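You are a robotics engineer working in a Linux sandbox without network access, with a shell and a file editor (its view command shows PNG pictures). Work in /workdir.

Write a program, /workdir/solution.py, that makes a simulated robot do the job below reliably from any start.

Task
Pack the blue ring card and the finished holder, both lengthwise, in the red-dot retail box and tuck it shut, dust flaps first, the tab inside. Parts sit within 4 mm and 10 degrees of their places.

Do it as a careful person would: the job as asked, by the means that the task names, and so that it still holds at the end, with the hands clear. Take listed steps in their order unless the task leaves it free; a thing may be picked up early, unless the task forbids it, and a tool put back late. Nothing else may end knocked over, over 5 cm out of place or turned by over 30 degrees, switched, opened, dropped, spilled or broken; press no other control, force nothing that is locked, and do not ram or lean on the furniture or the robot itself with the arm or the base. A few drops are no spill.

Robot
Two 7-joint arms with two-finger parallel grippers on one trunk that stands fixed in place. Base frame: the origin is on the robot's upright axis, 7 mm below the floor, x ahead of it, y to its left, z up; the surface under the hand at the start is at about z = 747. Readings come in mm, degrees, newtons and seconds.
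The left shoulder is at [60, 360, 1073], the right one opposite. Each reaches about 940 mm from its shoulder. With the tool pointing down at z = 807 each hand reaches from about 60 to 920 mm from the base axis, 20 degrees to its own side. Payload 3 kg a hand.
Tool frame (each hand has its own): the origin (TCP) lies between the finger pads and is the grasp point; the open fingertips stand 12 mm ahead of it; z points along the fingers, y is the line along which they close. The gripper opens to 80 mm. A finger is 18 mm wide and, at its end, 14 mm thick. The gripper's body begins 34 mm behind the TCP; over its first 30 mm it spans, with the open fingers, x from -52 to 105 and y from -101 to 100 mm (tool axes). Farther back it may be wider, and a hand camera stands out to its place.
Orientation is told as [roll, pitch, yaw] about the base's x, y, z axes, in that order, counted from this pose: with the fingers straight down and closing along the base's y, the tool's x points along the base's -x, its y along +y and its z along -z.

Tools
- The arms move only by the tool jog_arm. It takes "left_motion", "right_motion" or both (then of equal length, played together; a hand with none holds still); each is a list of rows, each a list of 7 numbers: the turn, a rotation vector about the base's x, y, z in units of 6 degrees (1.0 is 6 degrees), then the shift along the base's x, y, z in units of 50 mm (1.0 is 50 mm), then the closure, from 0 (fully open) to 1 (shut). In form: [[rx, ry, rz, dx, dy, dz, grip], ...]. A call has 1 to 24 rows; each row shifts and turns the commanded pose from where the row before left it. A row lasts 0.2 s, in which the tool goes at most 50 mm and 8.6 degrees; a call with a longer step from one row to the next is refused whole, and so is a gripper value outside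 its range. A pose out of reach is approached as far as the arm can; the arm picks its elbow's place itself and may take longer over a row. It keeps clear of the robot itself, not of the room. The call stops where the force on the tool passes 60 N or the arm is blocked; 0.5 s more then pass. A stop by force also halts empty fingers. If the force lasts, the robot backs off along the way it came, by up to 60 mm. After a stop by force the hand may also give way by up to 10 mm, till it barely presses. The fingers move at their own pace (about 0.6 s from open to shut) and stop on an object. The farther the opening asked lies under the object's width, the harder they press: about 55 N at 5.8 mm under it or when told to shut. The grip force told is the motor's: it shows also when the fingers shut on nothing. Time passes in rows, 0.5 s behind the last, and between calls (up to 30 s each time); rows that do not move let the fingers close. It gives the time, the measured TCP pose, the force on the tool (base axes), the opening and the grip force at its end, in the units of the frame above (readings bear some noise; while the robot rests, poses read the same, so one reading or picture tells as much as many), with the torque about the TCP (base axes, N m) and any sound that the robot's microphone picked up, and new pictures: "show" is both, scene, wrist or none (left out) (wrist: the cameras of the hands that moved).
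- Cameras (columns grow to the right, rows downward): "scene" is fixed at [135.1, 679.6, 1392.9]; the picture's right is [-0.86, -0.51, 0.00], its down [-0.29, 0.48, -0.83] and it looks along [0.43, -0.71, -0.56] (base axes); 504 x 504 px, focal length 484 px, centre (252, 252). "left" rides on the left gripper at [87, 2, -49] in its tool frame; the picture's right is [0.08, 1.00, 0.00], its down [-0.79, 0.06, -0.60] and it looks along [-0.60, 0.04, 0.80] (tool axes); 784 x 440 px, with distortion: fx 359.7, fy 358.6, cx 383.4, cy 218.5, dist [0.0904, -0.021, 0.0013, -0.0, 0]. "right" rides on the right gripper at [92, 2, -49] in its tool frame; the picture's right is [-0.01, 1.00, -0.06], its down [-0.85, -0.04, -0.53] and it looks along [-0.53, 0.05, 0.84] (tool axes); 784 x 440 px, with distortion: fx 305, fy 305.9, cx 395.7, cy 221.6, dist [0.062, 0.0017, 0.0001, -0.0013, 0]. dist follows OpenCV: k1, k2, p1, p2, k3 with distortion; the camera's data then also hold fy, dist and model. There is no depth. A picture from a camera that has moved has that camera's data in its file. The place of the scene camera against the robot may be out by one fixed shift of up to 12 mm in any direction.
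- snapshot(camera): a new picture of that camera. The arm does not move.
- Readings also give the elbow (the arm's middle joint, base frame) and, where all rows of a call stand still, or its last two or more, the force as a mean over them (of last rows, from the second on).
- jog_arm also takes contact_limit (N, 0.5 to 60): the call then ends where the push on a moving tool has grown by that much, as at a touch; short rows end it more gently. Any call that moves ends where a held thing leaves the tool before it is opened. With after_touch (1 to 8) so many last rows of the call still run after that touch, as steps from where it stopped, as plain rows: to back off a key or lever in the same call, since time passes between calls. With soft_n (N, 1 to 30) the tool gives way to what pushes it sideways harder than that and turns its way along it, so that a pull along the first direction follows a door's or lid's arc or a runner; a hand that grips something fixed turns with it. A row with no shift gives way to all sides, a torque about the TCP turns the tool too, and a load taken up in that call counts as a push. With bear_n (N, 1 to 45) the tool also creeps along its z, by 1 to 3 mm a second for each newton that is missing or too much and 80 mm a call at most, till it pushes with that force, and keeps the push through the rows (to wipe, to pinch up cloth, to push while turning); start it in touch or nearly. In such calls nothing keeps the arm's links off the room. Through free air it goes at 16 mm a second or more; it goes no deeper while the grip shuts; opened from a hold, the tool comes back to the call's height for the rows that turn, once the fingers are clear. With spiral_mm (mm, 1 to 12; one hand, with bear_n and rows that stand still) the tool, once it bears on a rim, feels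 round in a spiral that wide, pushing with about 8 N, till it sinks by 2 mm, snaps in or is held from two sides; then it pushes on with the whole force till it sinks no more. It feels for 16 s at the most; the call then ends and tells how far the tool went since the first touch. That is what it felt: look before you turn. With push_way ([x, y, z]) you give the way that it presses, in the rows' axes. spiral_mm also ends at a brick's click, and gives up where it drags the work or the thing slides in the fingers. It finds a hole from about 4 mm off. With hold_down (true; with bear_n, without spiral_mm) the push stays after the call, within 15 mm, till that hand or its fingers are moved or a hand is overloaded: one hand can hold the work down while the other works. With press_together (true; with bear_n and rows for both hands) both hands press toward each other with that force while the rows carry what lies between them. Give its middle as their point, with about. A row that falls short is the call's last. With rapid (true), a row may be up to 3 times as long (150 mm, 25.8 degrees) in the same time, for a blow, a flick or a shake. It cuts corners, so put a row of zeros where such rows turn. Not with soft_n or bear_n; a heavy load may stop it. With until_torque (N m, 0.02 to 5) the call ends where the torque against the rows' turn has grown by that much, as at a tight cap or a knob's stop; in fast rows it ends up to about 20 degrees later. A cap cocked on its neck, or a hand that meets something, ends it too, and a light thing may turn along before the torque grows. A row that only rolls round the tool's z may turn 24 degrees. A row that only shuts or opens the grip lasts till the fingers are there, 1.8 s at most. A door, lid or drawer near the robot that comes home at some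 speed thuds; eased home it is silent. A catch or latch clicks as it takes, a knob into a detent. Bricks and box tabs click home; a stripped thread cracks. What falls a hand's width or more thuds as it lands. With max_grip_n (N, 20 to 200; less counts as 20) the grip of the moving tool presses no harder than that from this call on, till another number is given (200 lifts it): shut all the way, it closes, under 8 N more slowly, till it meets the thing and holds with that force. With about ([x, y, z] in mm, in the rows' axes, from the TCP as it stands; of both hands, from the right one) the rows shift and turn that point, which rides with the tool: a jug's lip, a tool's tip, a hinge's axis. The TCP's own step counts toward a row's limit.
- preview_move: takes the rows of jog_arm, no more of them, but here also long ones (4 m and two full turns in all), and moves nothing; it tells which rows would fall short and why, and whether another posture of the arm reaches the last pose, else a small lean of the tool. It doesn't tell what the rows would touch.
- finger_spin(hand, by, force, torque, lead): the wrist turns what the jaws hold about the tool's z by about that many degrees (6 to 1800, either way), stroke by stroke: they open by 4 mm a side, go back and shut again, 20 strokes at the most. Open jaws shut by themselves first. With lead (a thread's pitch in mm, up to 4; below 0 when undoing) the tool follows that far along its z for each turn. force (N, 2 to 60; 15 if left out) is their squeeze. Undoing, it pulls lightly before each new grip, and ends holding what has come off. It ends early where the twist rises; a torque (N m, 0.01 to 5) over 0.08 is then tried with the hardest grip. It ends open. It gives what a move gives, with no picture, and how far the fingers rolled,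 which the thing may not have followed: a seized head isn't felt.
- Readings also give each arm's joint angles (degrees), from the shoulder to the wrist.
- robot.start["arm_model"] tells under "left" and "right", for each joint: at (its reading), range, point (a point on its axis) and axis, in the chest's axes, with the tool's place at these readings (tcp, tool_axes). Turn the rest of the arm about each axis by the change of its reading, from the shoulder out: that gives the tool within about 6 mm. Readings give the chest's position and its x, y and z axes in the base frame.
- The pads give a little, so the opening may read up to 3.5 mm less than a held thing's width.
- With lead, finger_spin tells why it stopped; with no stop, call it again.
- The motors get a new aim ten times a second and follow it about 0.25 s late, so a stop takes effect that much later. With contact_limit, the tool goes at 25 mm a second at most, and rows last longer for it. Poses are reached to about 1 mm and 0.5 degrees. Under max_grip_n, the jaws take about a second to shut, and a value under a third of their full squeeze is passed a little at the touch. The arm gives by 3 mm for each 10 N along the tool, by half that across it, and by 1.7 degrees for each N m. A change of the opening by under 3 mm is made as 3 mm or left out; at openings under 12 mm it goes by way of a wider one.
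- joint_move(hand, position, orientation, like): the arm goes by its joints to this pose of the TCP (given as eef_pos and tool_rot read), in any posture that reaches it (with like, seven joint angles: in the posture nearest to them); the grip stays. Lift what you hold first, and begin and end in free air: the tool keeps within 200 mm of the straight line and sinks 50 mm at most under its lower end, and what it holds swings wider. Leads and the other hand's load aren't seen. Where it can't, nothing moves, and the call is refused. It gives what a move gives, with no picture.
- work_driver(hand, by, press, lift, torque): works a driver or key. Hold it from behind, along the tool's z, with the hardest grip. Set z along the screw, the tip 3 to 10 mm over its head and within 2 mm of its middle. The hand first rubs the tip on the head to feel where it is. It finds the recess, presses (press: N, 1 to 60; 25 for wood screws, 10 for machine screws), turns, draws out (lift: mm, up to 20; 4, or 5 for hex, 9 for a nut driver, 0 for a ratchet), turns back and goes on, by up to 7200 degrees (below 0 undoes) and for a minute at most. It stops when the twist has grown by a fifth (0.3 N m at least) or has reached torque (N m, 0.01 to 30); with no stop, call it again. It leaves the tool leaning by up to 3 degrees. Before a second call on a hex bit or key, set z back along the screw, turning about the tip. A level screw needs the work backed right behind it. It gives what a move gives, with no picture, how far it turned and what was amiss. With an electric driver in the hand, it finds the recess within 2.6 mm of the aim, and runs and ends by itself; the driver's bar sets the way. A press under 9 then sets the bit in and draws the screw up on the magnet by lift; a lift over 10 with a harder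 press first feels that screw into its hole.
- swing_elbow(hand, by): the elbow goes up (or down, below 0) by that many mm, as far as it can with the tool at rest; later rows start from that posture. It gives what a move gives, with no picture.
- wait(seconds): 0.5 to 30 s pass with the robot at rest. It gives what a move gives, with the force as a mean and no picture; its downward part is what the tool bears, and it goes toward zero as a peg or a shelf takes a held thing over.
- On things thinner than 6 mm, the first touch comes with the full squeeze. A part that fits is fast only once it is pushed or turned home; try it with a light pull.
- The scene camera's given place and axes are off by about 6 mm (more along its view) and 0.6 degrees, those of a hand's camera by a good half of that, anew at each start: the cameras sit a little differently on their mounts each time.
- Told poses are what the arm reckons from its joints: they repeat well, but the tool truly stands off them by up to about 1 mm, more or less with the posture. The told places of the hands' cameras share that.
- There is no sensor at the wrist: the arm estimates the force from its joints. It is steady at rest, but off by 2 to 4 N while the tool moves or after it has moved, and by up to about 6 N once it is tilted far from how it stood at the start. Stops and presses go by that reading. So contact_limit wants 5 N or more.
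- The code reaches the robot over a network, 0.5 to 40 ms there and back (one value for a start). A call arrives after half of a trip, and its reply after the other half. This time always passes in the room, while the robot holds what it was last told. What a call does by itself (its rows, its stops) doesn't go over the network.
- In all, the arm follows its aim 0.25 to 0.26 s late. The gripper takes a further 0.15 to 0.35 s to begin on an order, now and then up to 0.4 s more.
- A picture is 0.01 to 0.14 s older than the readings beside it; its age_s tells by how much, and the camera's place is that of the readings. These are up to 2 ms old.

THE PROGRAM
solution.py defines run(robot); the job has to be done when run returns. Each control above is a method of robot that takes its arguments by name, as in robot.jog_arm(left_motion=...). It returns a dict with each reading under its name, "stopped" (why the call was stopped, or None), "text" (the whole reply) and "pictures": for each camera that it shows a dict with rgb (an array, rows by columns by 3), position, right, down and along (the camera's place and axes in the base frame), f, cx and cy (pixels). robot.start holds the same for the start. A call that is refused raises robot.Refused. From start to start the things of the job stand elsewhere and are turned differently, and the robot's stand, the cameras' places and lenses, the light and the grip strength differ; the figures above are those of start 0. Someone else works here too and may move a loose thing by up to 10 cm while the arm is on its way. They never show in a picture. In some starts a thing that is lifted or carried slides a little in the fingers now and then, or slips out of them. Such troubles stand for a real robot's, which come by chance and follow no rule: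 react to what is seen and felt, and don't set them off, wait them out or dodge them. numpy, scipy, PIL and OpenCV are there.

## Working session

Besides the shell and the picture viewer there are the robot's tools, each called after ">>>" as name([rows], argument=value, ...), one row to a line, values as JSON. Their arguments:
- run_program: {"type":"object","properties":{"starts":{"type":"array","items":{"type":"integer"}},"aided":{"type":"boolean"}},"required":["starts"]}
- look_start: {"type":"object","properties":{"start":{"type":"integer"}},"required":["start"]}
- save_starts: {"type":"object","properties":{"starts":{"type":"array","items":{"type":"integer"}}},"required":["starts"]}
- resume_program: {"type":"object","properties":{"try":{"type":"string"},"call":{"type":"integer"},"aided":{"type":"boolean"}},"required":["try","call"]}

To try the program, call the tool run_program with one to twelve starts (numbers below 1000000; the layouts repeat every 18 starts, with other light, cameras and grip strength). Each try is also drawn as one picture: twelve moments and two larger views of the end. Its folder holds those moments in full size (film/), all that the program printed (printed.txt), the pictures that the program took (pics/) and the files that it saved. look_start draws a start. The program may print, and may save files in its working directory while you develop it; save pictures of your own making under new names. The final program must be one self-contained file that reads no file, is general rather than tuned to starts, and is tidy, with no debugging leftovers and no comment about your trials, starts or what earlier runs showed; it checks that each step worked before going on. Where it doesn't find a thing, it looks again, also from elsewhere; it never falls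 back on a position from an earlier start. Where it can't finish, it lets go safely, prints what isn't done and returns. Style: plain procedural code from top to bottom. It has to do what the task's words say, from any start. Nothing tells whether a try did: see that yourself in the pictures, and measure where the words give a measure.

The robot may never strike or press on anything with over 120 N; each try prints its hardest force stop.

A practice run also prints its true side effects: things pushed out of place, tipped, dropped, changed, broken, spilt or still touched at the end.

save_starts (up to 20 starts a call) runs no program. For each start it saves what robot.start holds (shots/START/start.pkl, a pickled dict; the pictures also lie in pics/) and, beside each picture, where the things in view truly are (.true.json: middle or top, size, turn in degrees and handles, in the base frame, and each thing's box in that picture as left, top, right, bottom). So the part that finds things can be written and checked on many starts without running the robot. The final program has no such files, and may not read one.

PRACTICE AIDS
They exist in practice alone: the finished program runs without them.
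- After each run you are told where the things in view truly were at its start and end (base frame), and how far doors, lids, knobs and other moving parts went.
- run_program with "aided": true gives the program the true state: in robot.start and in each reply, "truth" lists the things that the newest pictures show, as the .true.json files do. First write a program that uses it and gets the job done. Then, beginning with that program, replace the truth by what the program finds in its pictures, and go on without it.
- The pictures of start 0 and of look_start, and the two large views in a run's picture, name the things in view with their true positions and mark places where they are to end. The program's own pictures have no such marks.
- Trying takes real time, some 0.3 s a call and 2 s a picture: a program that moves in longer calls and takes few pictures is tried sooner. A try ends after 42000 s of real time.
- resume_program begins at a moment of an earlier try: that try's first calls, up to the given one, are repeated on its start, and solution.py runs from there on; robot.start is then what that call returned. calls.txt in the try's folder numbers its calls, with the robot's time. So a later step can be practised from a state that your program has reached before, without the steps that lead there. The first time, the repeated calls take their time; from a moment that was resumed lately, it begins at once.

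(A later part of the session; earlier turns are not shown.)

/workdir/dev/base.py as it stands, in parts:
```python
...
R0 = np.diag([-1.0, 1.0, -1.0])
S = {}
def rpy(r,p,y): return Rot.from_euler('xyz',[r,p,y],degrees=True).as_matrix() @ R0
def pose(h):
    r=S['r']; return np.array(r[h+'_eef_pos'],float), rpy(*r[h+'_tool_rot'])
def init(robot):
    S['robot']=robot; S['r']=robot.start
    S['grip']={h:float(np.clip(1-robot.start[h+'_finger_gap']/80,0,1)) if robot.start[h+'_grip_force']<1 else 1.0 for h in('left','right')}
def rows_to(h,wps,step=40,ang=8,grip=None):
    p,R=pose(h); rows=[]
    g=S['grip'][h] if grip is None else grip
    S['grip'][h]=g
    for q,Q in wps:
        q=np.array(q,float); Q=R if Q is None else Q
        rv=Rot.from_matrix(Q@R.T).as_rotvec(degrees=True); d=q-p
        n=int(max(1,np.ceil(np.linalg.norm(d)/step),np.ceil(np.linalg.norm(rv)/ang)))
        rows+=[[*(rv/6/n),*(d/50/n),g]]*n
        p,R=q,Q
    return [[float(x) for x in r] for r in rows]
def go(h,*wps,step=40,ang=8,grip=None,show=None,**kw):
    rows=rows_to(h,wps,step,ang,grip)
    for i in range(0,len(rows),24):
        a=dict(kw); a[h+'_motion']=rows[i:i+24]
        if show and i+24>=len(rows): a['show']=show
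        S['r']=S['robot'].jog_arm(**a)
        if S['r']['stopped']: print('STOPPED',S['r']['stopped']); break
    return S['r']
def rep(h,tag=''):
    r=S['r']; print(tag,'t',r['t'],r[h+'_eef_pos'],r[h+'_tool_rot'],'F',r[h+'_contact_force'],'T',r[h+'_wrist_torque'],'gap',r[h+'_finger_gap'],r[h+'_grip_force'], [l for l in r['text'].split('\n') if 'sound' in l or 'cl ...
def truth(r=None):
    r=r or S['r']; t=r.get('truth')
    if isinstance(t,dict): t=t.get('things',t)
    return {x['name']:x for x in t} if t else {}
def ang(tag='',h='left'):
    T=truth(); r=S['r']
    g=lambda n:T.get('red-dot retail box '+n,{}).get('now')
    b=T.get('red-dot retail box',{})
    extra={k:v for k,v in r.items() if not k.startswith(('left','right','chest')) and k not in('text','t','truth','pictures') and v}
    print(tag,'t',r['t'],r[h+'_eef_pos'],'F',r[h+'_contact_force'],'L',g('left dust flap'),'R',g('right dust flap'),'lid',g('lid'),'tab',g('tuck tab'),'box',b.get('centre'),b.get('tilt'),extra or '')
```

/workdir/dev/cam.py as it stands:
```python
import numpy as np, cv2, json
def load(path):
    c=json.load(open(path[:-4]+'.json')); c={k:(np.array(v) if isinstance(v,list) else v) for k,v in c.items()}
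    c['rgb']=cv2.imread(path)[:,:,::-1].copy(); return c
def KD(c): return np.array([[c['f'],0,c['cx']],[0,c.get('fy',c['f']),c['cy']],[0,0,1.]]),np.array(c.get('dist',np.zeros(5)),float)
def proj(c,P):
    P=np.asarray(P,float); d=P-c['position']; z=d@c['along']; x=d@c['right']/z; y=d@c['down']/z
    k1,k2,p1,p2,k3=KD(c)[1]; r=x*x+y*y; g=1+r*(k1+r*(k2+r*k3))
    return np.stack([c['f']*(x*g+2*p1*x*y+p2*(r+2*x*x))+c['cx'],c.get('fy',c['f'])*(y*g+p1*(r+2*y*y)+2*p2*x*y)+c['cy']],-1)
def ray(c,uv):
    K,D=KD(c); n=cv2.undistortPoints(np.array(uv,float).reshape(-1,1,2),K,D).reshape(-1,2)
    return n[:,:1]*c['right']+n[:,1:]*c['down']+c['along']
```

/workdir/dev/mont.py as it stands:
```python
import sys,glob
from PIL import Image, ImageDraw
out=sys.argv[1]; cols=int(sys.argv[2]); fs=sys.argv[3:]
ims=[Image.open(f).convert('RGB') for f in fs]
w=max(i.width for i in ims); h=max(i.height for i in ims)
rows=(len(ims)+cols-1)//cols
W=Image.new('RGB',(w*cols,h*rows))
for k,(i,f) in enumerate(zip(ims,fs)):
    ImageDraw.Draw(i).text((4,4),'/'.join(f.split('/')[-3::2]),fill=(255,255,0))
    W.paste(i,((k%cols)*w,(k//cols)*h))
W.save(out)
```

View /tmp/a.png

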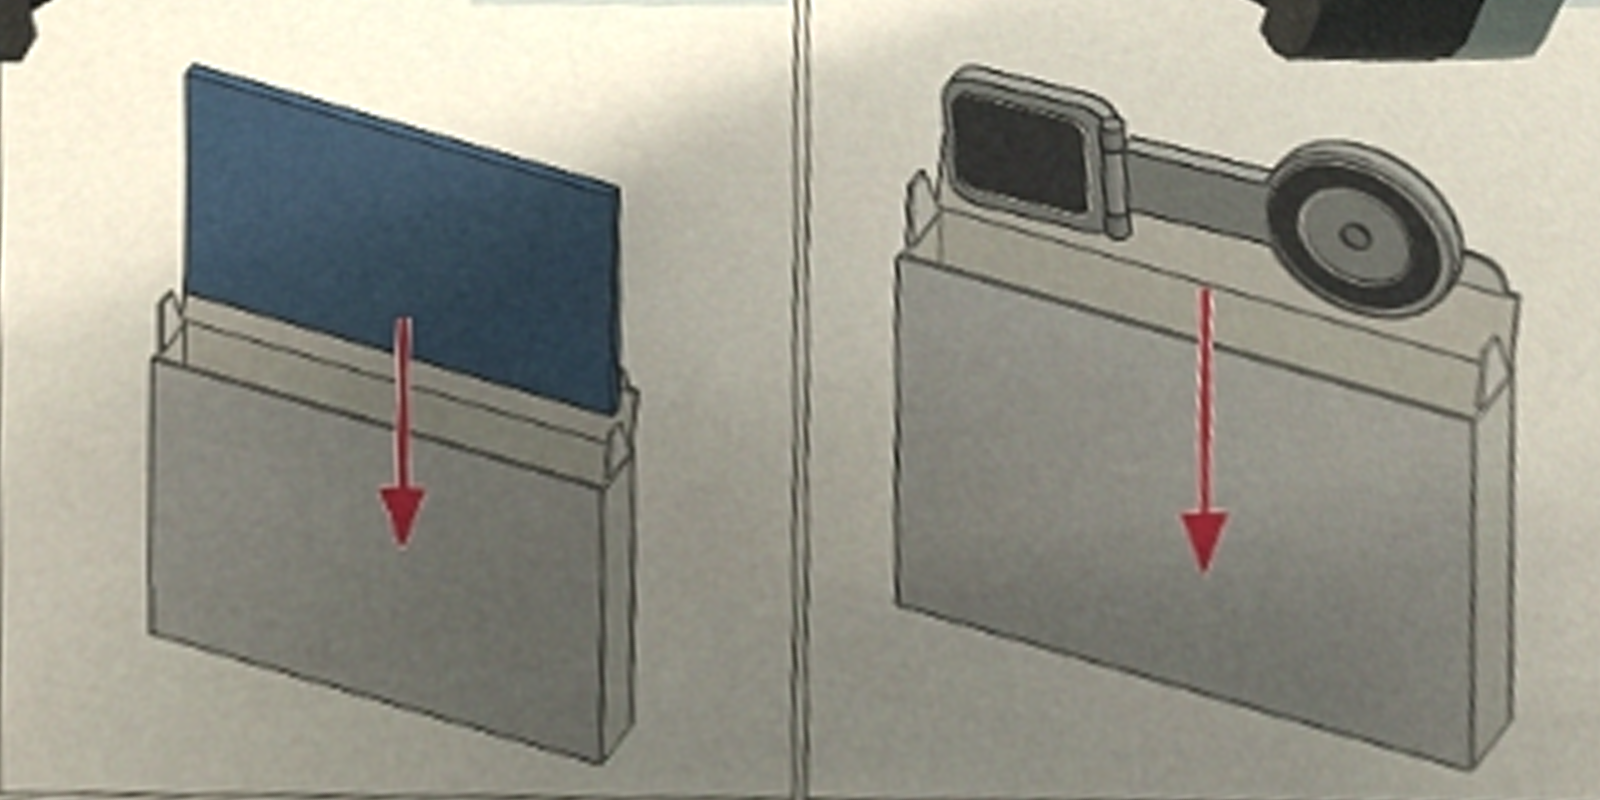

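```bash
cd /workdir; python3 - <<'E'
s=open('dev/base.py').read()
s=s.replace("    p,R=pose(h); rows=[]","    p,R=S.get(h) or pose(h); rows=[]")
s=s.replace("        p,R=q,Q\n","        p,R=q,Q\n    S[h]=(p,R)\n")
s=s.replace("print('STOPPED',S['r']['stopped']); break","print('STOPPED',S['r']['stopped']); S[h]=None; break")
open('dev/base.py','w').write(s)
E
cat > dev/e3.py <<'E'
def run(robot):
    init(robot)
    b=np.array([553.3,45.3,881.3])
    R=rpy(0,0,0.4)
    P=lambda x,y,z:(b+[x,y,z+12],R)
    go('right',((500,-330,1080),rpy(0,0,90)))
    go('left',P(0,105,120),grip=1)
    for s in (1,-1):
        go('left',P(-2,s*104,50),P(-2,s*104,8),step=30)
        go('left',P(-2,s*78,8),P(-2,s*72,3),P(-1,s*62,2),P(-1,s*62,-1),*[P(-1,s*62,-1)]*5,step=6); ang('pressed')
        go('left',P(-2,s*62,50),step=20); ang('lifted')
    go('left',P(6,0,50),step=20)
    go('right',((553,-110,1000),rpy(0,-45,90)),((553,-85,945),None),show='both')
    for x,z in ((15.5,36),(15.5,33),(14.5,30),(13,27),(11.5,24),(10,22),(9,20),(8,18),(7.5,16),(7,14),(7,12)):
        go('left',P(x-9,0,z),step=2); ang((x,z))
        if z in (27,22,18,12): S['r']=dict(S['r'],**robot.snapshot(camera='right'))
    go('left',P(-6,0,18),P(-6,0,40),step=5,show='wrist'); ang('lifted')
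    robot.snapshot(camera='right')
    S['r']=robot.wait(seconds=10); ang('waited')
E
cat dev/base.py dev/e3.py > solution.py
```

```text
(no output)
```

>>> run_program(starts=[0], aided=true)

```text
start 0: the program ran to its end; ended at 45 s after 28 calls; force stops 0; side effects: none; picture: runs/004_start0/film.png
truly, at the start (base frame, mm): ring card middle [456.0, -157.0, 808.0], turned 90.0 degrees; finished holder middle [442.0, 237.0, 784.0], turned -142.0 degrees; red-dot retail box right dust flap middle [554.0, -35.0, 890.0], turned to 92.0 degrees (shut 0.0, open 90.0); red-dot retail box left dust flap middle [553.0, 126.0, 890.0], turned to 92.0 degrees (shut 0.0, open 90.0); red-dot retail box tuck tab middle [567.0, 45.0, 910.0], turned to 20.0 degrees (shut 90.0, open 22.0); red-dot retail box lid middle [567.0, 45.0, 893.0], turned to 100.0 degrees (shut 0.0, open 110.0); red-dot retail box middle [553.0, 45.0, 820.0], turned -90.0 degrees; packing pallet middle [514.0, 45.0, 772.0], turned -90.0 degrees; blue-sealed box middle [771.0, 473.0, 814.0], turned -139.0 degrees; red-sealed box middle [731.0, 515.0, 814.0], turned -139.0 degrees; orange-sealed box middle [807.0, 428.0, 814.0], turned -139.0 degrees; green-sealed box middle [694.0, 560.0, 814.0], turned -139.0 degrees
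truly, at the end (base frame, mm): ring card middle [456.0, -157.0, 808.0], turned 90.0 degrees; finished holder middle [442.0, 237.0, 784.0], turned -142.0 degrees; red-dot retail box tuck tab middle [558.0, 45.0, 909.0], turned to 32.8 degrees (shut 90.0, open 22.0); red-dot retail box lid middle [563.0, 45.0, 893.0], turned to 85.3 degrees (shut 0.0, open 110.0); red-dot retail box right dust flap middle [553.0, -29.0, 887.0], turned to 41.6 degrees (shut 0.0, open 90.0); red-dot retail box left dust flap middle [552.0, 119.0, 887.0], turned to 41.2 degrees (shut 0.0, open 90.0); red-dot retail box middle [552.0, 45.0, 820.0], turned -90.0 degrees; packing pallet middle [514.0, 45.0, 772.0], turned -90.0 degrees; retail box leaflet middle [845.0, 101.0, 879.0], turned -103.0 degrees
truly, parts that move: red-dot retail box right dust flap turns from 0 (shut) to 90 (open) degrees: 92 at the start, 0.4 to 92 on the way, 41.6 at the end; red-dot retail box left dust flap turns from 0 (shut) to 90 (open) degrees: 92 at the start, -0 to 92 on the way, 41.2 at the end; red-dot retail box tuck tab turns from 90 (shut) to 22 (open) degrees: 20 at the start, 20 to 125 on the way, 32.8 at the end; red-dot retail box lid turns from 0 (shut) to 110 (open) degrees: 100 at the start, 76.4 to 106.9 on the way, 85.3 at the end
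pressed t 9.7 [552.1, 107.1, 892.7] F [0.4, -0.4, 1.7] L -0.0 R 91.8 lid 100.0 tab 20.0 box [553.0, 45.0, 820.0] 0 
lifted t 10.9 [551.4, 107.7, 942.9] F [0.0, -0.3, -0.6] L 41.0 R 91.8 lid 100.0 tab 20.0 box [553.0, 45.0, 820.0] 0 
pressed t 16.5 [552.1, -16.9, 892.9] F [0.5, -0.8, 1.3] L 41.2 R 0.4 lid 100.0 tab 20.1 box [553.0, 45.0, 820.0] 0 
lifted t 17.7 [551.4, -16.6, 943.8] F [1.4, -2.2, -0.8] L 41.2 R 41.4 lid 100.0 tab 20.1 box [553.0, 45.0, 820.0] 0 
(15.5, 36) t 23.4 [560.2, 45.3, 928.6] F [-0.3, -1.0, 0.4] L 41.2 R 41.4 lid 100.0 tab 20.1 box [553.0, 45.0, 820.0] 0 
(15.5, 33) t 24.4 [560.5, 45.2, 927.1] F [-0.3, -1.3, 2.4] L 41.2 R 41.5 lid 106.9 tab 38.0 box [553.0, 45.0, 820.0] 0 
(14.5, 30) t 25.3 [559.0, 45.2, 923.5] F [-0.2, -0.8, 2.7] L 41.3 R 41.5 lid 105.1 tab 66.3 box [555.0, 45.0, 820.0] 2 
(13, 27) t 26.2 [557.7, 45.2, 920.8] F [-0.8, -0.7, 2.3] L 41.3 R 41.5 lid 105.2 tab 80.7 box [555.0, 45.0, 820.0] 2 
(11.5, 24) t 27.2 [556.3, 45.0, 917.1] F [0.8, -0.1, 1.7] L 41.3 R 41.6 lid 100.7 tab 94.6 box [555.0, 45.0, 820.0] 3 {'heard': 'thud'}
(10, 22) t 28.1 [554.6, 45.0, 915.8] F [0.0, -2.3, 1.9] L 41.3 R 41.6 lid 95.5 tab 97.4 box [556.0, 45.0, 820.0] 3 
(9, 20) t 29.1 [553.4, 45.1, 913.6] F [0.5, -0.2, 1.9] L 41.3 R 41.6 lid 91.2 tab 104.9 box [556.0, 45.0, 820.0] 3 
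(8, 18) t 30.0 [552.7, 44.9, 912.0] F [0.6, -0.8, 2.1] L 41.3 R 41.6 lid 88.3 tab 111.6 box [556.0, 45.0, 820.0] 3 
(7.5, 16) t 31.0 [552.1, 45.0, 910.0] F [-0.1, -0.3, 1.7] L 41.3 R 41.6 lid 83.5 tab 118.5 box [556.0, 45.0, 821.0] 4 
(7, 14) t 31.9 [550.8, 45.1, 907.7] F [-0.9, -0.6, 2.5] L 36.4 R 36.4 lid 76.4 tab 124.3 box [556.0, 45.0, 821.0] 4 
(7, 12) t 32.6 [551.3, 45.0, 906.7] F [-2.0, -1.1, 3.4] L 36.2 R 36.2 lid 76.7 tab 125.0 box [556.0, 45.0, 821.0] 4 
lifted t 34.6 [547.3, 45.6, 933.3] F [-1.7, -0.5, 0.0] L 41.2 R 41.6 lid 85.3 tab 32.8 box [552.0, 45.0, 820.0] 0 {'heard': 'thud'}
waited t 45.1 [547.2, 45.7, 933.0] F [-1.7, -0.6, -0.1] L 41.2 R 41.6 lid 85.3 tab 32.8 box [552.0, 45.0, 820.0] 0
```

```bash
cd /workdir; ls runs/004_start0/pics/*.png | xargs -n1 basename | tr '\n' ' '; python3 dev/mont.py /tmp/m.png 2 $(ls runs/004_start0/pics/*_right.png | grep -v /000_ | sort | head -6)
```

```text
000_left.png 000_right.png 000_scene.png 013_right.png 013_scene.png 018_right.png 022_right.png 025_right.png 030_right.png 031_left.png 032_right.png 
```

View /tmp/m.png

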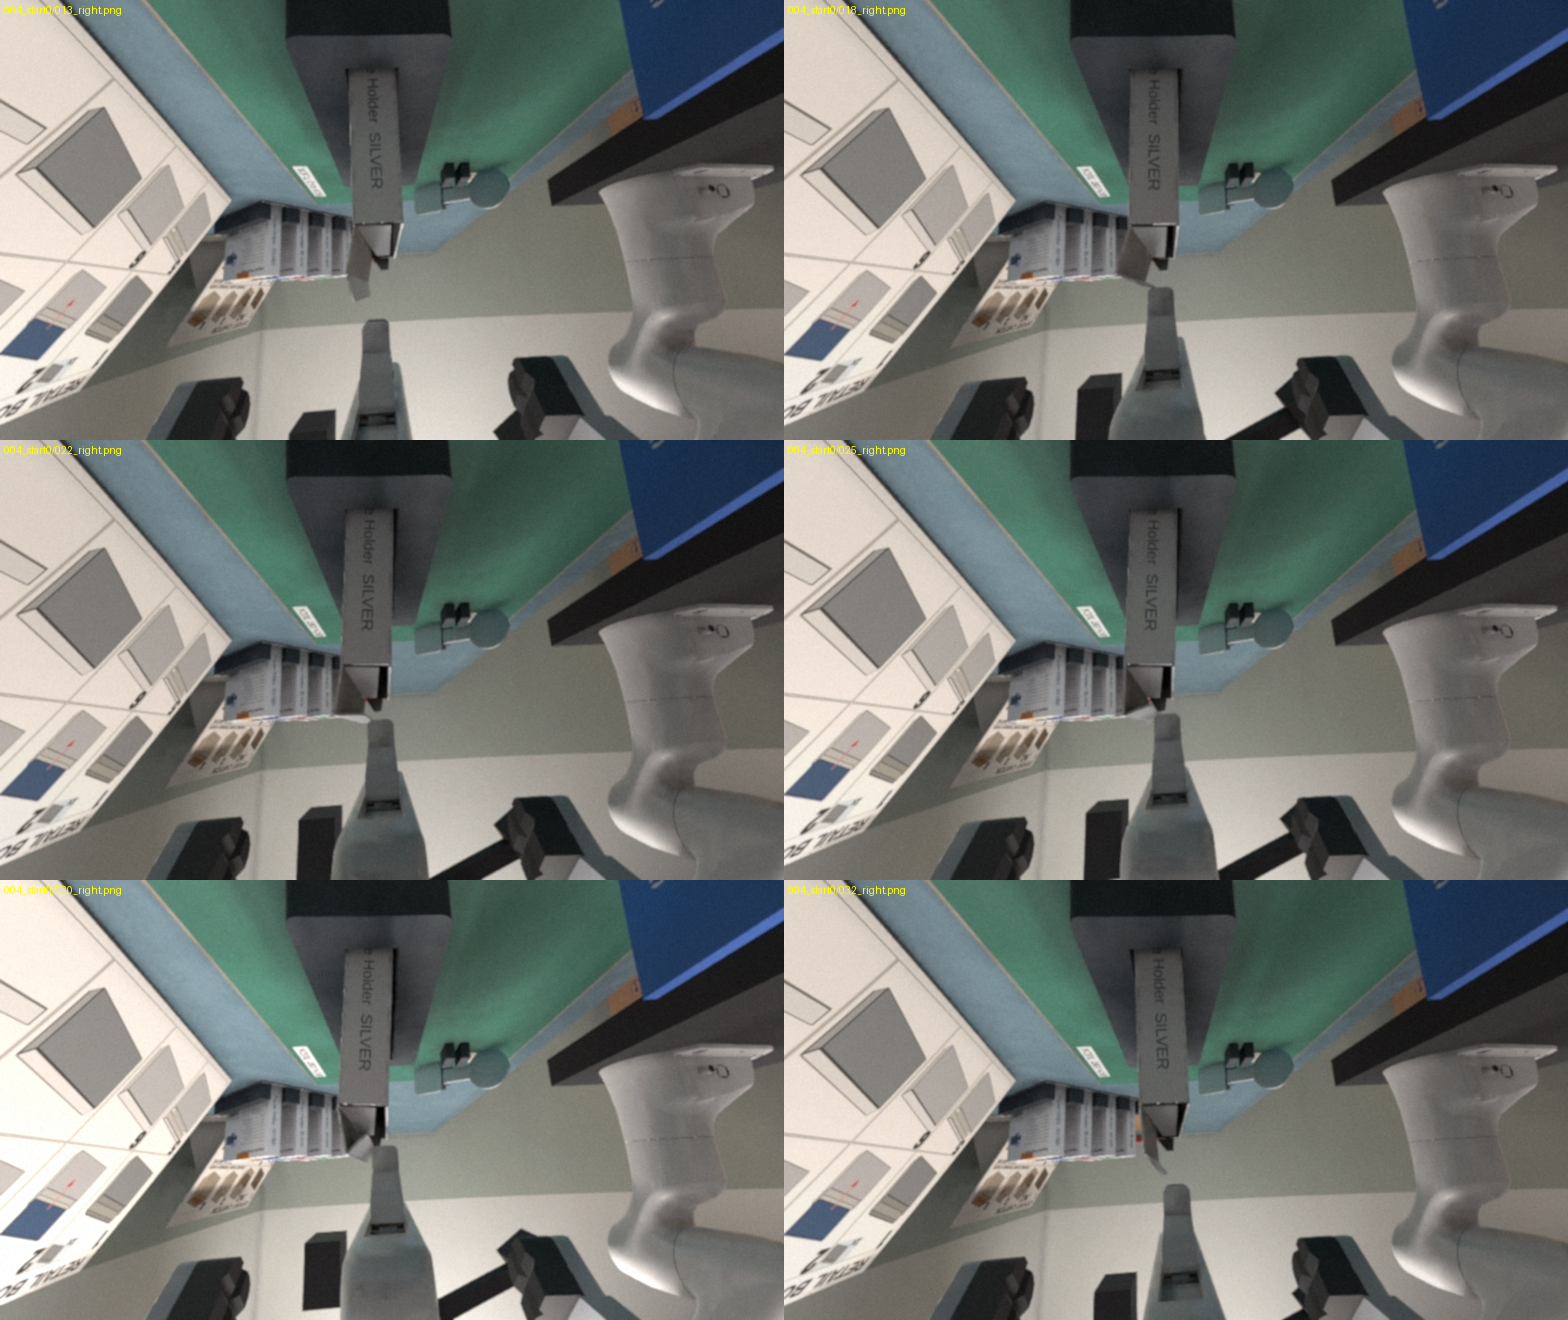

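```bash
cd /workdir; sed -n 7,11p runs/004_start0/calls.txt
cat > dev/e4.py <<'E'
def run(robot):
    init(robot)
    b=np.array([553.3,45.3,881.3])
    R=rpy(0,0,-89.6)
    E=lambda x,z:(b+[x+25,0,z+11.8],R)
    go('left',E(19,60),grip=1-50/80)
    go('right',((553,-110,1000),rpy(0,-45,90)),((553,-85,945),None),show='both')
    rep('left')
    for x,z in ((19.2,37),(18.5,33),(16.5,30),(15,26),(14.5,23)):
        go('left',E(x,z),step=8 if z==37 else 2); ang((x,z))
    robot.snapshot(camera='right'); robot.snapshot(camera='left')
    for a,rho in ((70,22.5),(58,22.5),(46,22.5),(36,22.5),(28,22),(22,20.8),(16,20.5),(10,20.5),(4,20.8)):
        go('left',E(17-rho*np.cos(np.radians(a)),0.5+rho*np.sin(np.radians(a))+1),step=2); ang((a,rho))
        if a in (46,22,4): robot.snapshot(camera='right'); robot.snapshot(camera='left')
    go('left',E(-15,4),step=2); ang('released')
    robot.snapshot(camera='right'); robot.snapshot(camera='left')
    go('left',E(-15,25),E(2,25),E(2,12),step=8); ang('over')
    for z in (8,5,3,1,0,-1,-2):
        go('left',E(2,z),step=2); ang(z)
    go('left',E(2,30),step=8); ang('off')
    robot.snapshot(camera='right'); robot.snapshot(camera='left')
    S['r']=robot.wait(seconds=10); ang('waited')
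E
cat dev/base.py dev/e4.py > solution.py
```

```text
7 16.5 s jog_arm
8 17.7 s jog_arm
9 19.0 s jog_arm
10 21.3 s jog_arm
11 23.4 s jog_arm
```

>>> resume_program(try="004_start0", call=9, aided=true)

```text
start 0: the program ran to its end; ended at 60 s after 39 calls; force stops 0; side effects: box tab is still touched; picture: runs/005_start0/film.png
truly, at the start (base frame, mm): ring card middle [456.0, -157.0, 808.0], turned 90.0 degrees; finished holder middle [442.0, 237.0, 784.0], turned -142.0 degrees; red-dot retail box right dust flap middle [554.0, -35.0, 890.0], turned to 92.0 degrees (shut 0.0, open 90.0); red-dot retail box left dust flap middle [553.0, 126.0, 890.0], turned to 92.0 degrees (shut 0.0, open 90.0); red-dot retail box tuck tab middle [567.0, 45.0, 910.0], turned to 20.0 degrees (shut 90.0, open 22.0); red-dot retail box lid middle [567.0, 45.0, 893.0], turned to 100.0 degrees (shut 0.0, open 110.0); red-dot retail box middle [553.0, 45.0, 820.0], turned -90.0 degrees; packing pallet middle [514.0, 45.0, 772.0], turned -90.0 degrees; blue-sealed box middle [771.0, 473.0, 814.0], turned -139.0 degrees; red-sealed box middle [731.0, 515.0, 814.0], turned -139.0 degrees; orange-sealed box middle [807.0, 428.0, 814.0], turned -139.0 degrees; green-sealed box middle [694.0, 560.0, 814.0], turned -139.0 degrees
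truly, at the end (base frame, mm): ring card middle [456.0, -157.0, 808.0], turned 90.0 degrees; finished holder middle [442.0, 237.0, 784.0], turned -142.0 degrees; red-dot retail box tuck tab middle [560.0, 46.0, 909.0], turned to 27.9 degrees (shut 90.0, open 22.0); red-dot retail box lid middle [564.0, 46.0, 893.0], turned to 86.9 degrees (shut 0.0, open 110.0); red-dot retail box right dust flap middle [554.0, -28.0, 886.0], turned to 40.5 degrees (shut 0.0, open 90.0); red-dot retail box left dust flap middle [553.0, 119.0, 886.0], turned to 40.3 degrees (shut 0.0, open 90.0); red-dot retail box middle [553.0, 46.0, 820.0], turned -90.0 degrees; packing pallet middle [514.0, 45.0, 772.0], turned -90.0 degrees; retail box leaflet middle [845.0, 101.0, 879.0], turned -103.0 degrees
truly, parts that move: red-dot retail box right dust flap turns from 0 (shut) to 90 (open) degrees: 92 at the start, 0.4 to 92 on the way, 40.5 at the end; red-dot retail box left dust flap turns from 0 (shut) to 90 (open) degrees: 92 at the start, -0 to 92 on the way, 40.3 at the end; red-dot retail box tuck tab turns from 90 (shut) to 22 (open) degrees: 20 at the start, 20 to 96 on the way, 27.9 at the end; red-dot retail box lid turns from 0 (shut) to 110 (open) degrees: 100 at the start, 5.3 to 104.6 on the way, 86.9 at the end
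1.9, 0.9] L 41.3 R 41.6 lid 101.0 tab 81.5 box [555.0, 45.0, 820.0] 2 
(14.5, 23) t 29.3 [593.4, 46.4, 916.2] F [0.4, -0.7, 2.1] L 41.3 R 41.6 lid 98.7 tab 96.0 box [555.0, 46.0, 820.0] 3 {'heard': 'thud'}
(70, 22.5) t 30.5 [588.2, 46.2, 916.7] F [0.4, -0.8, 1.5] L 41.3 R 41.6 lid 84.3 tab 82.7 box [556.0, 46.0, 820.0] 3 {'heard': 'thud'}
(58, 22.5) t 31.6 [584.2, 46.4, 914.5] F [0.0, -0.1, 1.0] L 41.3 R 41.6 lid 72.1 tab 77.7 box [556.0, 46.0, 821.0] 3 
(46, 22.5) t 32.8 [580.7, 46.2, 911.5] F [0.9, -0.6, 1.8] L 41.3 R 41.6 lid 60.6 tab 78.5 box [556.0, 46.0, 821.0] 4 
(36, 22.5) t 33.7 [577.9, 46.2, 908.5] F [-1.1, 0.5, 1.5] L 39.1 R 39.2 lid 51.1 tab 81.5 box [556.0, 46.0, 821.0] 4 
(28, 22) t 34.7 [576.4, 46.2, 905.2] F [-2.5, -0.4, 1.9] L 27.5 R 27.5 lid 42.0 tab 81.2 box [556.0, 46.0, 821.0] 4 
(22, 20.8) t 35.6 [576.9, 46.4, 903.7] F [-3.1, -0.5, 1.8] L 24.8 R 24.8 lid 39.1 tab 87.1 box [556.0, 46.0, 821.0] 4 
(16, 20.5) t 36.6 [575.6, 46.4, 900.6] F [-3.9, -0.6, 1.8] L 11.2 R 11.2 lid 19.5 tab 59.9 box [556.0, 46.0, 821.0] 4 
(10, 20.5) t 37.5 [575.7, 46.2, 898.6] F [-4.6, -0.2, 1.7] L 8.5 R 8.5 lid 14.8 tab 59.9 box [557.0, 46.0, 821.0] 5 
(4, 20.8) t 38.4 [574.7, 46.3, 896.1] F [-2.0, -0.3, 1.2] L 3.6 R 3.6 lid 5.3 tab 46.8 box [556.0, 46.0, 821.0] 4 
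released t 40.2 [564.9, 46.2, 896.7] F [-1.0, 0.8, 0.8] L 6.0 R 6.0 lid 10.0 tab 34.1 box [552.0, 46.0, 820.0] 0 
over t 42.4 [581.4, 46.5, 905.3] F [0.7, -0.4, 0.2] L 40.1 R 40.3 lid 77.7 tab 30.8 box [554.0, 46.0, 820.0] 2 
8 t 43.4 [581.5, 46.0, 901.4] F [0.5, -2.1, 1.5] L 40.1 R 40.3 lid 78.1 tab 30.8 box [553.0, 46.0, 820.0] 1 
5 t 44.3 [581.6, 46.3, 898.4] F [0.6, -1.2, 1.4] L 40.1 R 40.3 lid 78.7 tab 30.8 box [552.0, 46.0, 820.0] 0 
3 t 45.0 [581.5, 46.1, 896.0] F [1.1, -0.6, 1.6] L 40.1 R 40.3 lid 78.7 tab 30.8 box [552.0, 46.0, 820.0] 0 
1 t 45.7 [581.5, 46.2, 894.0] F [0.7, -0.3, 1.7] L 40.1 R 40.3 lid 78.7 tab 30.8 box [552.0, 46.0, 820.0] 0 
0 t 46.5 [581.5, 46.3, 893.1] F [0.6, -0.2, 1.9] L 40.1 R 40.3 lid 78.7 tab 30.8 box [552.0, 46.0, 820.0] 0 
-1 t 47.2 [581.3, 46.1, 892.0] F [0.8, -1.4, 2.4] L 40.1 R 40.3 lid 78.7 tab 30.8 box [552.0, 46.0, 820.0] 0 
-2 t 47.9 [581.4, 46.2, 890.9] F [1.5, -1.0, 2.1] L 40.1 R 40.3 lid 78.7 tab 30.8 box [552.0, 46.0, 820.0] 0 
off t 49.2 [581.6, 46.5, 922.9] F [-0.4, 0.7, -1.8] L 40.2 R 40.3 lid 86.5 tab 28.3 box [553.0, 46.0, 820.0] 0 
waited t 59.8 [581.6, 46.4, 923.1] F [-0.5, 0.6, -1.7] L 40.3 R 40.5 lid 86.9 tab 27.9 box [553.0, 46.0, 820.0] 0
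```

```bash
cd /workdir; head -6 runs/005_start0/printed.txt; cat > dev/zoom.py <<'E'
import sys; sys.path.insert(0,'/workdir/dev')
from cam import *
# zoom.py out cols x,y,z half_mm size files...
out=sys.argv[1]; cols=int(sys.argv[2]); P=np.array([float(v) for v in sys.argv[3].split(',')]); half=float(sys.argv[4]); N=int(sys.argv[5]); T=[]
for f in sys.argv[6:]:
    c=load(f); uv=proj(c,P); h=half*c['f']/((P-c['position'])@c['along']); k=-2*h/N if 'scene' not in f else 2*h/N
    M=np.array([[k,0,uv[0]-k*N/2],[0,k,uv[1]-k*N/2]])
    im=cv2.warpAffine(c['rgb'],M,(N,N),flags=cv2.INTER_CUBIC|cv2.WARP_INVERSE_MAP)
    im=(255*(im/255.)**0.75).astype(np.uint8)
    cv2.putText(im,'/'.join(f.split('/')[-3::2])[:-4],(3,12),0,0.4,(255,255,0)); T.append(im)
while len(T)%cols: T.append(T[0]*0)
cv2.imwrite(out,np.vstack([np.hstack(T[i:i+cols]) for i in range(0,len(T),cols)])[:,:,::-1])
E
python3 dev/zoom.py /tmp/m.png 4 556,45,893 38 380 $(ls runs/005_start0/pics/*_right.png | grep -v /000_ | sort | tail -6 | head -4) $(ls runs/005_start0/pics/*_left.png | sort | tail -6 | head -4)
```

```text
 t 24.0 [597.5, 46.0, 953.5] [0.1, 0.2, -89.7] F [-0.2, 0.2, -1.0] T [0.08, 0.05, 0.04] gap 50.2 0.1 []
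(19.2, 37) t 25.2 [598.6, 46.0, 929.5] F [-0.5, -0.4, 1.3] L 41.2 R 41.4 lid 100.0 tab 20.1 box [553.0, 45.0, 820.0] 0 
(18.5, 33) t 26.3 [597.6, 46.1, 927.0] F [-0.9, -1.8, 1.8] L 41.2 R 41.5 lid 104.6 tab 39.9 box [554.0, 45.0, 820.0] 0 
(16.5, 30) t 27.2 [595.2, 45.9, 923.5] F [1.2, -1.5, 1.0] L 41.3 R 41.6 lid 101.0 tab 62.4 box [555.0, 45.0, 820.0] 2 
(15, 26) t 28.4 [593.7, 46.3, 919.7] F [0.6, -1.9, 0.9] L 41.3 R 41.6 lid 101.0 tab 81.5 box [555.0, 45.0, 820.0] 2 
(14.5, 23) t 29.3 [593.4, 46.4, 916.2] F [0.4, -0.7, 2.1] L 41.3 R 41.6 lid 98.7 tab 96.0 box [555.0, 46.0, 820.0] 3 {'heard': 'thud'}
```

View /tmp/m.png

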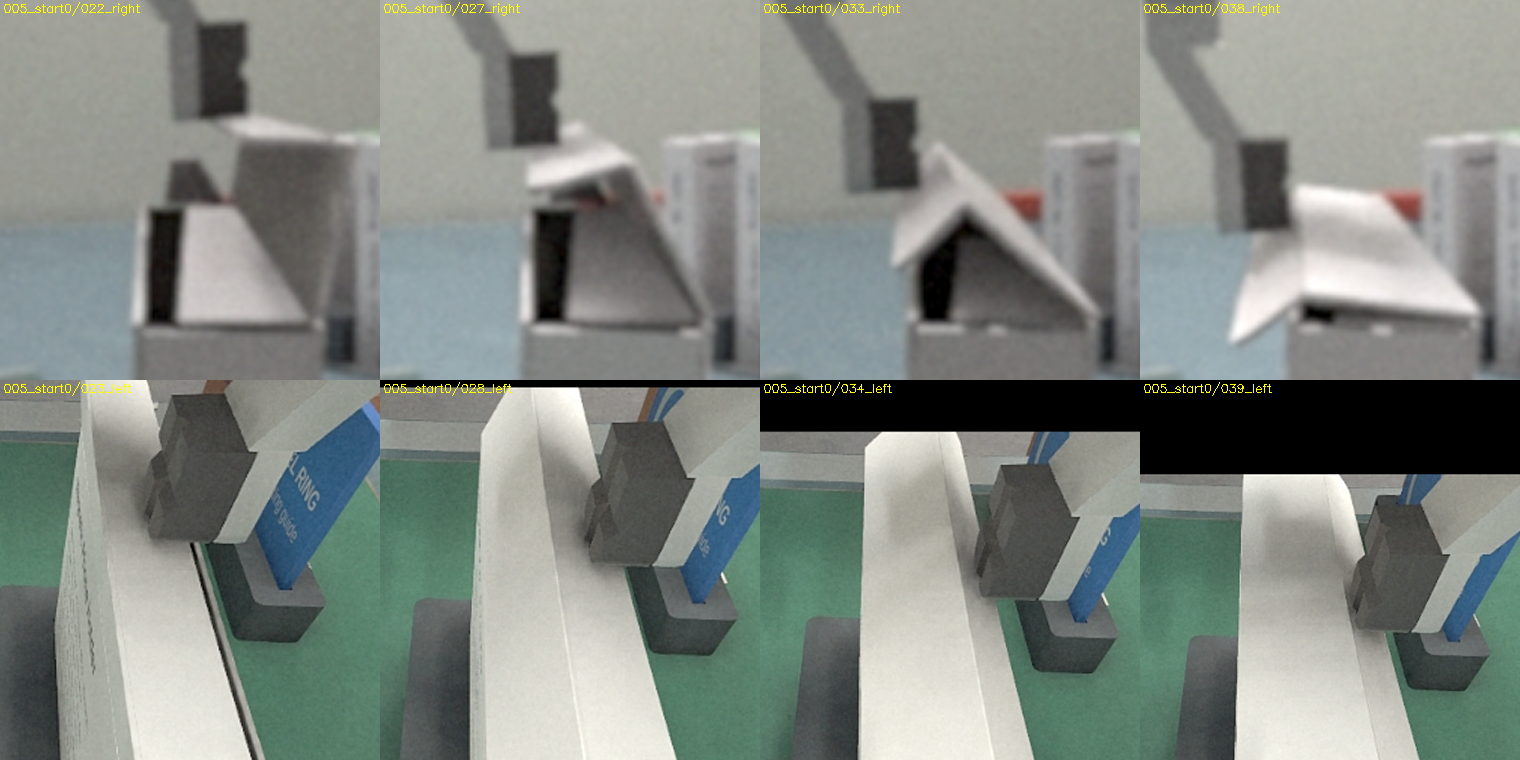

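```bash
cd /workdir; cat >> dev/base.py <<'E'
def parts(tag=''):
    T=truth()
    print(tag,*[(n[:6],T[n]['centre'],T[n]['yaw'],T[n]['tilt'],T[n]['foot_top_z']) for n in('ring card','finished holder') if n in T])
def snap(c):
    r=S['robot'].snapshot(camera=c); S['r']=dict(S['r'],**r); return r
E
cat > dev/e5.py <<'E'
def run(robot):
    init(robot)
    b=np.array([553.3,45.3,881.3])
    c=np.array([456,-157,857.]); R=rpy(0,0,90.4)
    go('left',((480,330,1100),rpy(0,0,-90)))
    go('right',(c+[0,0,80],R),grip=0.6,show='wrist')
    go('right',(c+[0,0,-2],R),step=20)
    go('right',(c+[0,0,-2],R),grip=1,show='wrist',max_grip_n=30); rep('right')
    go('right',(c+[0,0,40],R),(c+[0,0,175],R),step=20,show='both'); rep('right'); parts()
    go('right',(b+[-5,0,150],R),step=25)
    go('right',(b+[-5,0,120],R),step=15,show='both'); parts()
    go('right',(b+[-5,0,50],R),step=8); ang('','right')
    go('right',(b+[-5,0,20],R),step=8); ang('','right')
    R=rpy(0,2.5,0)@R0@R
    for x in (0,4,8): go('right',(b+[x,0,20],R),step=2,ang=1); ang(x,'right')
    parts()
    go('right',(b+[8,0,20],R),grip=1-9/80,show='both'); ang('open','right'); parts(); rep('right')
    go('right',(b+[0,0,22],R),(b+[0,0,70],R),step=5,show='wrist'); ang('off','right'); parts()
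    go('right',((480,-300,1080),rpy(0,0,90)))
    y=-142; u=np.array([np.cos(np.radians(y)),np.sin(np.radians(y)),0]); h=np.array([442,237,813.7])+38*u; R=rpy(0,0,y)
    go('left',(h+[0,0,130],R),(h+[0,0,40],R),grip=0.6,show='wrist')
    go('left',(h+[0,0,0],R),step=15)
    go('left',(h+[0,0,0],R),grip=1,show='wrist',max_grip_n=40); rep('left')
    go('left',(h+[0,0,40],R),(h+[0,0,185],R),step=20,show='both'); rep('left'); parts()
    R=rpy(0,0,-89.6); b2=b+[0.3,-38,0]
    go('left',(b2+[-4,0,115],R),step=25)
    go('left',(b2+[-4,0,70],R),step=15,show='both'); parts()
    go('left',(b2+[-4,0,40],R),step=8); ang()
    go('left',(b2+[-4,0,14],R),step=6,show='wrist'); ang(); parts()
    go('left',(b2+[-4,0,14],R),grip=1-10/80,show='wrist'); ang('open'); parts(); rep('left')
    go('left',(b2+[-4,0,70],R),step=8,show='both'); ang('off'); parts()
    go('left',(b2+[-4,-40,80],rpy(0,25,-89.6)),step=20,show='wrist'); ang('off'); parts()
E
cat dev/base.py dev/e5.py > solution.py
```

```text
(no output)
```

>>> run_program(starts=[0], aided=true)

```text
start 0: the program ran to its end; ended at 50 s after 26 calls; force stops 0; side effects: none; picture: runs/006_start0/film.png
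truly, at the start (base frame, mm): ring card middle [456.0, -157.0, 808.0], turned 90.0 degrees; finished holder middle [442.0, 237.0, 784.0], turned -142.0 degrees; red-dot retail box right dust flap middle [554.0, -35.0, 890.0], turned to 92.0 degrees (shut 0.0, open 90.0); red-dot retail box left dust flap middle [553.0, 126.0, 890.0], turned to 92.0 degrees (shut 0.0, open 90.0); red-dot retail box tuck tab middle [567.0, 45.0, 910.0], turned to 20.0 degrees (shut 90.0, open 22.0); red-dot retail box lid middle [567.0, 45.0, 893.0], turned to 100.0 degrees (shut 0.0, open 110.0); red-dot retail box middle [553.0, 45.0, 820.0], turned -90.0 degrees; packing pallet middle [514.0, 45.0, 772.0], turned -90.0 degrees; blue-sealed box middle [771.0, 473.0, 814.0], turned -139.0 degrees; red-sealed box middle [731.0, 515.0, 814.0], turned -139.0 degrees; orange-sealed box middle [807.0, 428.0, 814.0], turned -139.0 degrees; green-sealed box middle [694.0, 560.0, 814.0], turned -139.0 degrees
truly, at the end (base frame, mm): ring card middle [552.0, 44.0, 810.0], turned 90.0 degrees; red-dot retail box right dust flap middle [554.0, -35.0, 890.0], turned to 91.3 degrees (shut 0.0, open 90.0); red-dot retail box tuck tab middle [577.0, 45.0, 906.0], turned to 27.6 degrees (shut 90.0, open 22.0); red-dot retail box lid middle [570.0, 45.0, 891.0], turned to 125.1 degrees (shut 0.0, open 110.0); red-dot retail box middle [553.0, 45.0, 820.0], turned -90.0 degrees; red-dot retail box left dust flap middle [552.0, 126.0, 890.0], turned to 91.2 degrees (shut 0.0, open 90.0); packing pallet middle [514.0, 45.0, 772.0], turned -90.0 degrees; retail box leaflet middle [845.0, 101.0, 879.0], turned -103.0 degrees
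truly, parts that move: red-dot retail box right dust flap turns from 0 (shut) to 90 (open) degrees: 92 at the start, 91.3 to 92 on the way, 91.3 at the end; red-dot retail box left dust flap turns from 0 (shut) to 90 (open) degrees: 92 at the start, 91.2 to 92 on the way, 91.2 at the end; red-dot retail box tuck tab turns from 90 (shut) to 22 (open) degrees: 20 at the start, 20 to 29.7 on the way, 27.6 at the end; red-dot retail box lid turns from 0 (shut) to 110 (open) degrees: 100 at the start, 100 to 155 on the way, 125.1 at the end
 21.9 [557.6, 45.7, 901.2] F [-0.4, -0.5, 0.6] L 91.8 R 91.8 lid 122.7 tab 28.0 box [555.0, 45.0, 821.0] 3 
8 t 22.8 [561.8, 46.2, 901.2] F [-0.7, -1.6, 0.1] L 91.7 R 91.7 lid 140.8 tab 27.9 box [555.0, 45.0, 821.0] 3 
 ('ring c', [560.0, 45.0, 853.0], 90.0, 3, [804.0, 903.0]) ('finish', [442.0, 237.0, 784.0], -142.0, 91, [752.0, 815.0])
open t 23.7 [561.9, 46.1, 901.2] F [-0.7, -1.8, 0.0] L 91.5 R 91.6 lid 155.0 tab 27.8 box [554.0, 45.0, 820.0] 1 
 ('ring c', [562.0, 44.0, 811.0], 90.0, 1, [762.0, 860.0]) ('finish', [442.0, 237.0, 784.0], -142.0, 91, [752.0, 815.0])
 t 23.7 [561.9, 46.1, 901.2] [2.4, -0.1, 90.5] F [-0.7, -1.8, 0.0] T [0.36, 0.06, -0.12] gap 8.6 0.1 []
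off t 26.7 [553.2, 45.6, 951.3] F [0.4, -0.6, -0.4] L 91.4 R 91.5 lid 125.1 tab 27.7 box [553.0, 45.0, 820.0] 0 
 ('ring c', [561.0, 44.0, 811.0], 90.0, 0, [761.0, 860.0]) ('finish', [442.0, 237.0, 784.0], -142.0, 91, [752.0, 815.0])
 t 36.0 [411.6, 214.8, 814.2] [0.3, -0.1, -141.9] F [-1.1, 1.1, 1.6] T [-0.08, -0.16, -0.07] gap 5.0 33.7 []
 t 38.6 [411.4, 214.9, 999.2] [0.2, -0.1, -141.8] F [1.9, -1.1, -0.6] T [0.17, 0.18, -0.12] gap 5.0 33.9 []
 ('ring c', [561.0, 44.0, 811.0], 90.0, 0, [761.0, 860.0]) ('finish', [441.0, 238.0, 968.0], -142.0, 91, [937.0, 1000.0])
 ('ring c', [561.0, 44.0, 811.0], 90.0, 0, [761.0, 860.0]) ('finish', [550.0, 45.0, 922.0], -90.0, 90, [890.0, 954.0])
 t 43.6 [549.7, 8.1, 922.5] F [0.6, -0.6, -0.3] L 91.3 R 91.4 lid 125.1 tab 27.7 box [553.0, 45.0, 820.0] 0 
 t 45.1 [549.4, 8.3, 896.6] F [1.9, 0.9, 0.2] L 91.3 R 91.4 lid 125.2 tab 27.7 box [553.0, 45.0, 820.0] 0 
 ('ring c', [561.0, 44.0, 811.0], 90.0, 0, [761.0, 860.0]) ('finish', [549.0, 45.0, 866.0], -90.0, 90, [835.0, 898.0])
open t 46.2 [549.4, 8.3, 896.6] F [1.9, 0.7, 1.0] L 91.2 R 91.3 lid 144.3 tab 27.6 box [553.0, 45.0, 820.0] 1 
 ('ring c', [553.0, 44.0, 810.0], 90.0, 9, [761.0, 859.0]) ('finish', [548.0, 45.0, 787.0], -90.0, 93, [755.0, 818.0])
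 t 46.2 [549.4, 8.3, 896.6] [0.3, 0.0, -89.7] F [1.9, 0.7, 1.0] T [-0.14, 0.16, 0.04] gap 9.9 0.1 []
off t 48.2 [549.5, 8.4, 952.4] F [0.0, -0.1, 0.4] L 91.2 R 91.3 lid 125.1 tab 27.6 box [553.0, 45.0, 820.0] 0 
 ('ring c', [552.0, 44.0, 810.0], 90.0, 10, [761.0, 859.0]) ('finish', [548.0, 45.0, 787.0], -90.0, 94, [755.0, 818.0])
off t 49.7 [549.5, -32.1, 961.9] F [0.5, 0.1, 0.2] L 91.2 R 91.3 lid 125.1 tab 27.6 box [553.0, 45.0, 820.0] 0 
 ('ring c', [552.0, 44.0, 810.0], 90.0, 10, [761.0, 859.0]) ('finish', [548.0, 45.0, 787.0], -90.0, 94, [755.0, 818.0])
```

```bash
cd /workdir; head -8 runs/006_start0/printed.txt | cut -c1-170; sed -n 5,9p runs/006_start0/calls.txt
cat > dev/e6.py <<'E'
def run(robot):
    init(robot)
    b=np.array([553.3,45.3,881.3])
    R=rpy(0,0,90.4)
    S['right']=(b+[-5,0,120],R)
    go('right',(b+[-5,0,24],R),step=8); ang('','right')
    R=rpy(0,2,0)@R0@R
    go('right',(b+[5,0,24],R),step=2,ang=1); ang('back','right')
    parts()
    go('right',(b+[5,0,24],R),grip=1-12.5/80); ang('open','right'); parts()
    go('right',(b+[0,0,26],R),(b+[0,0,70],R),step=4); ang('off','right'); parts()
    go('right',((480,-300,1080),rpy(0,0,90)))
    y=-142; u=np.array([np.cos(np.radians(y)),np.sin(np.radians(y)),0]); h=np.array([442,237,813.7])+38*u; R=rpy(0,0,y)
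    go('left',(h+[0,0,130],R),(h+[0,0,40],R),grip=0.6)
    go('left',(h+[0,0,0],R),step=15)
    go('left',(h+[0,0,0],R),grip=1,max_grip_n=40)
    go('left',(h+[0,0,40],R),(h+[0,0,185],R),step=20)
    R=rpy(0,0,-89.6); b2=b+[0.3,-38,0]
    go('left',(b2+[-4,0,115],R),step=25)
    go('left',(b2+[-4,0,14],R),step=8); ang(); parts()
    go('left',(b2+[-4,0,14],R),grip=1-12.5/80); ang('open'); parts()
    go('left',(b2+[-4,0,70],R),step=8); ang('off'); parts()
    R=rpy(0,0,0.4)
    P=lambda x,y,z:(b+[x,y,z+12],R)
    go('left',P(0,105,60),grip=1)
    for s in (1,-1):
        go('left',P(-2,s*104,50),P(-2,s*104,8),step=30)
        go('left',P(-2,s*78,8),P(-2,s*72,3),P(-1,s*62,2),P(-1,s*62,-1),*[P(-1,s*62,-1)]*5,step=6)
        go('left',P(-2,s*62,50),step=20); ang('lifted')
    parts()
    R=rpy(0,0,-89.6)
    E=lambda x,z:(b+[x+25,0,z+11.8],R)
    go('left',E(-15,50),grip=1-50/80)
    go('left',E(-15,27),step=10)
    for x in (20,16,12,9): go('left',E(x-50,27),step=3); ang(x)
    go('left',E(-30,27),E(-30,45),E(16,45),step=6); ang('lid up'); parts()
    for x,z in ((16,37),(15.5,33),(14,30),(13.5,26),(13,23)):
        go('left',E(x,z),step=8 if z==37 else 2); ang((x,z))
    for a,rho in ((65,22),(50,22),(36,22),(28,21.5),(22,20.5),(16,20),(10,20),(4,20.5)):
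        go('left',E(20-rho*np.cos(np.radians(a)),0.5+rho*np.sin(np.radians(a))+1),step=2); ang((a,rho))
    parts()
    go('left',E(-15,4),step=1); ang('released'); parts()
    go('left',E(-15,25),E(2,25),E(2,12),step=8); ang('over')
    for z in (5,2,0,-2):
        go('left',E(2,z),step=2); ang(z)
    go('left',E(2,30),step=8,show='both'); ang('off'); parts()
    print(' '*1800)
E
cat dev/base.py dev/e6.py > solution.py
```

```text
 t 10.3 [456.1, -156.5, 855.7] [0.0, -0.2, 90.4] F [0.7, -0.6, 1.4] T [0.16, 0.26, -0.02] gap 4.3 29.4 []
 t 12.8 [455.4, -156.7, 1032.7] [0.0, -0.2, 90.4] F [0.5, 0.1, -0.2] T [0.16, 0.16, 0.03] gap 4.3 29.1 []
 ('ring c', [456.0, -157.0, 985.0], 90.0, 0, [936.0, 1034.0]) ('finish', [442.0, 237.0, 784.0], -142.0, 91, [752.0, 815.0])
 ('ring c', [549.0, 46.0, 954.0], 90.0, 0, [904.0, 1003.0]) ('finish', [442.0, 237.0, 784.0], -142.0, 91, [752.0, 815.0])
 t 18.5 [548.3, 45.6, 931.0] F [0.0, -1.5, 0.6] L 91.9 R 91.9 lid 100.0 tab 20.0 box [553.0, 45.0, 820.0] 0 
 t 19.8 [548.6, 45.8, 900.8] F [-0.7, -0.6, 0.8] L 91.9 R 91.9 lid 109.6 tab 29.7 box [554.0, 45.0, 820.0] 1 
0 t 20.9 [553.7, 46.0, 901.3] F [-0.3, -0.9, -0.5] L 91.8 R 91.8 lid 113.7 tab 28.3 box [555.0, 45.0, 820.0] 2 
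4 t 21.9 [557.6, 45.7, 901.2] F [-0.4, -0.5, 0.6] L 91.8 R 91.8 lid 122.7 tab 28.0 box [555.0, 45.0, 821.0] 3 
5 12.8 s jog_arm
6 15.2 s jog_arm
7 16.1 s jog_arm
8 18.5 s jog_arm
9 19.8 s jog_arm
```

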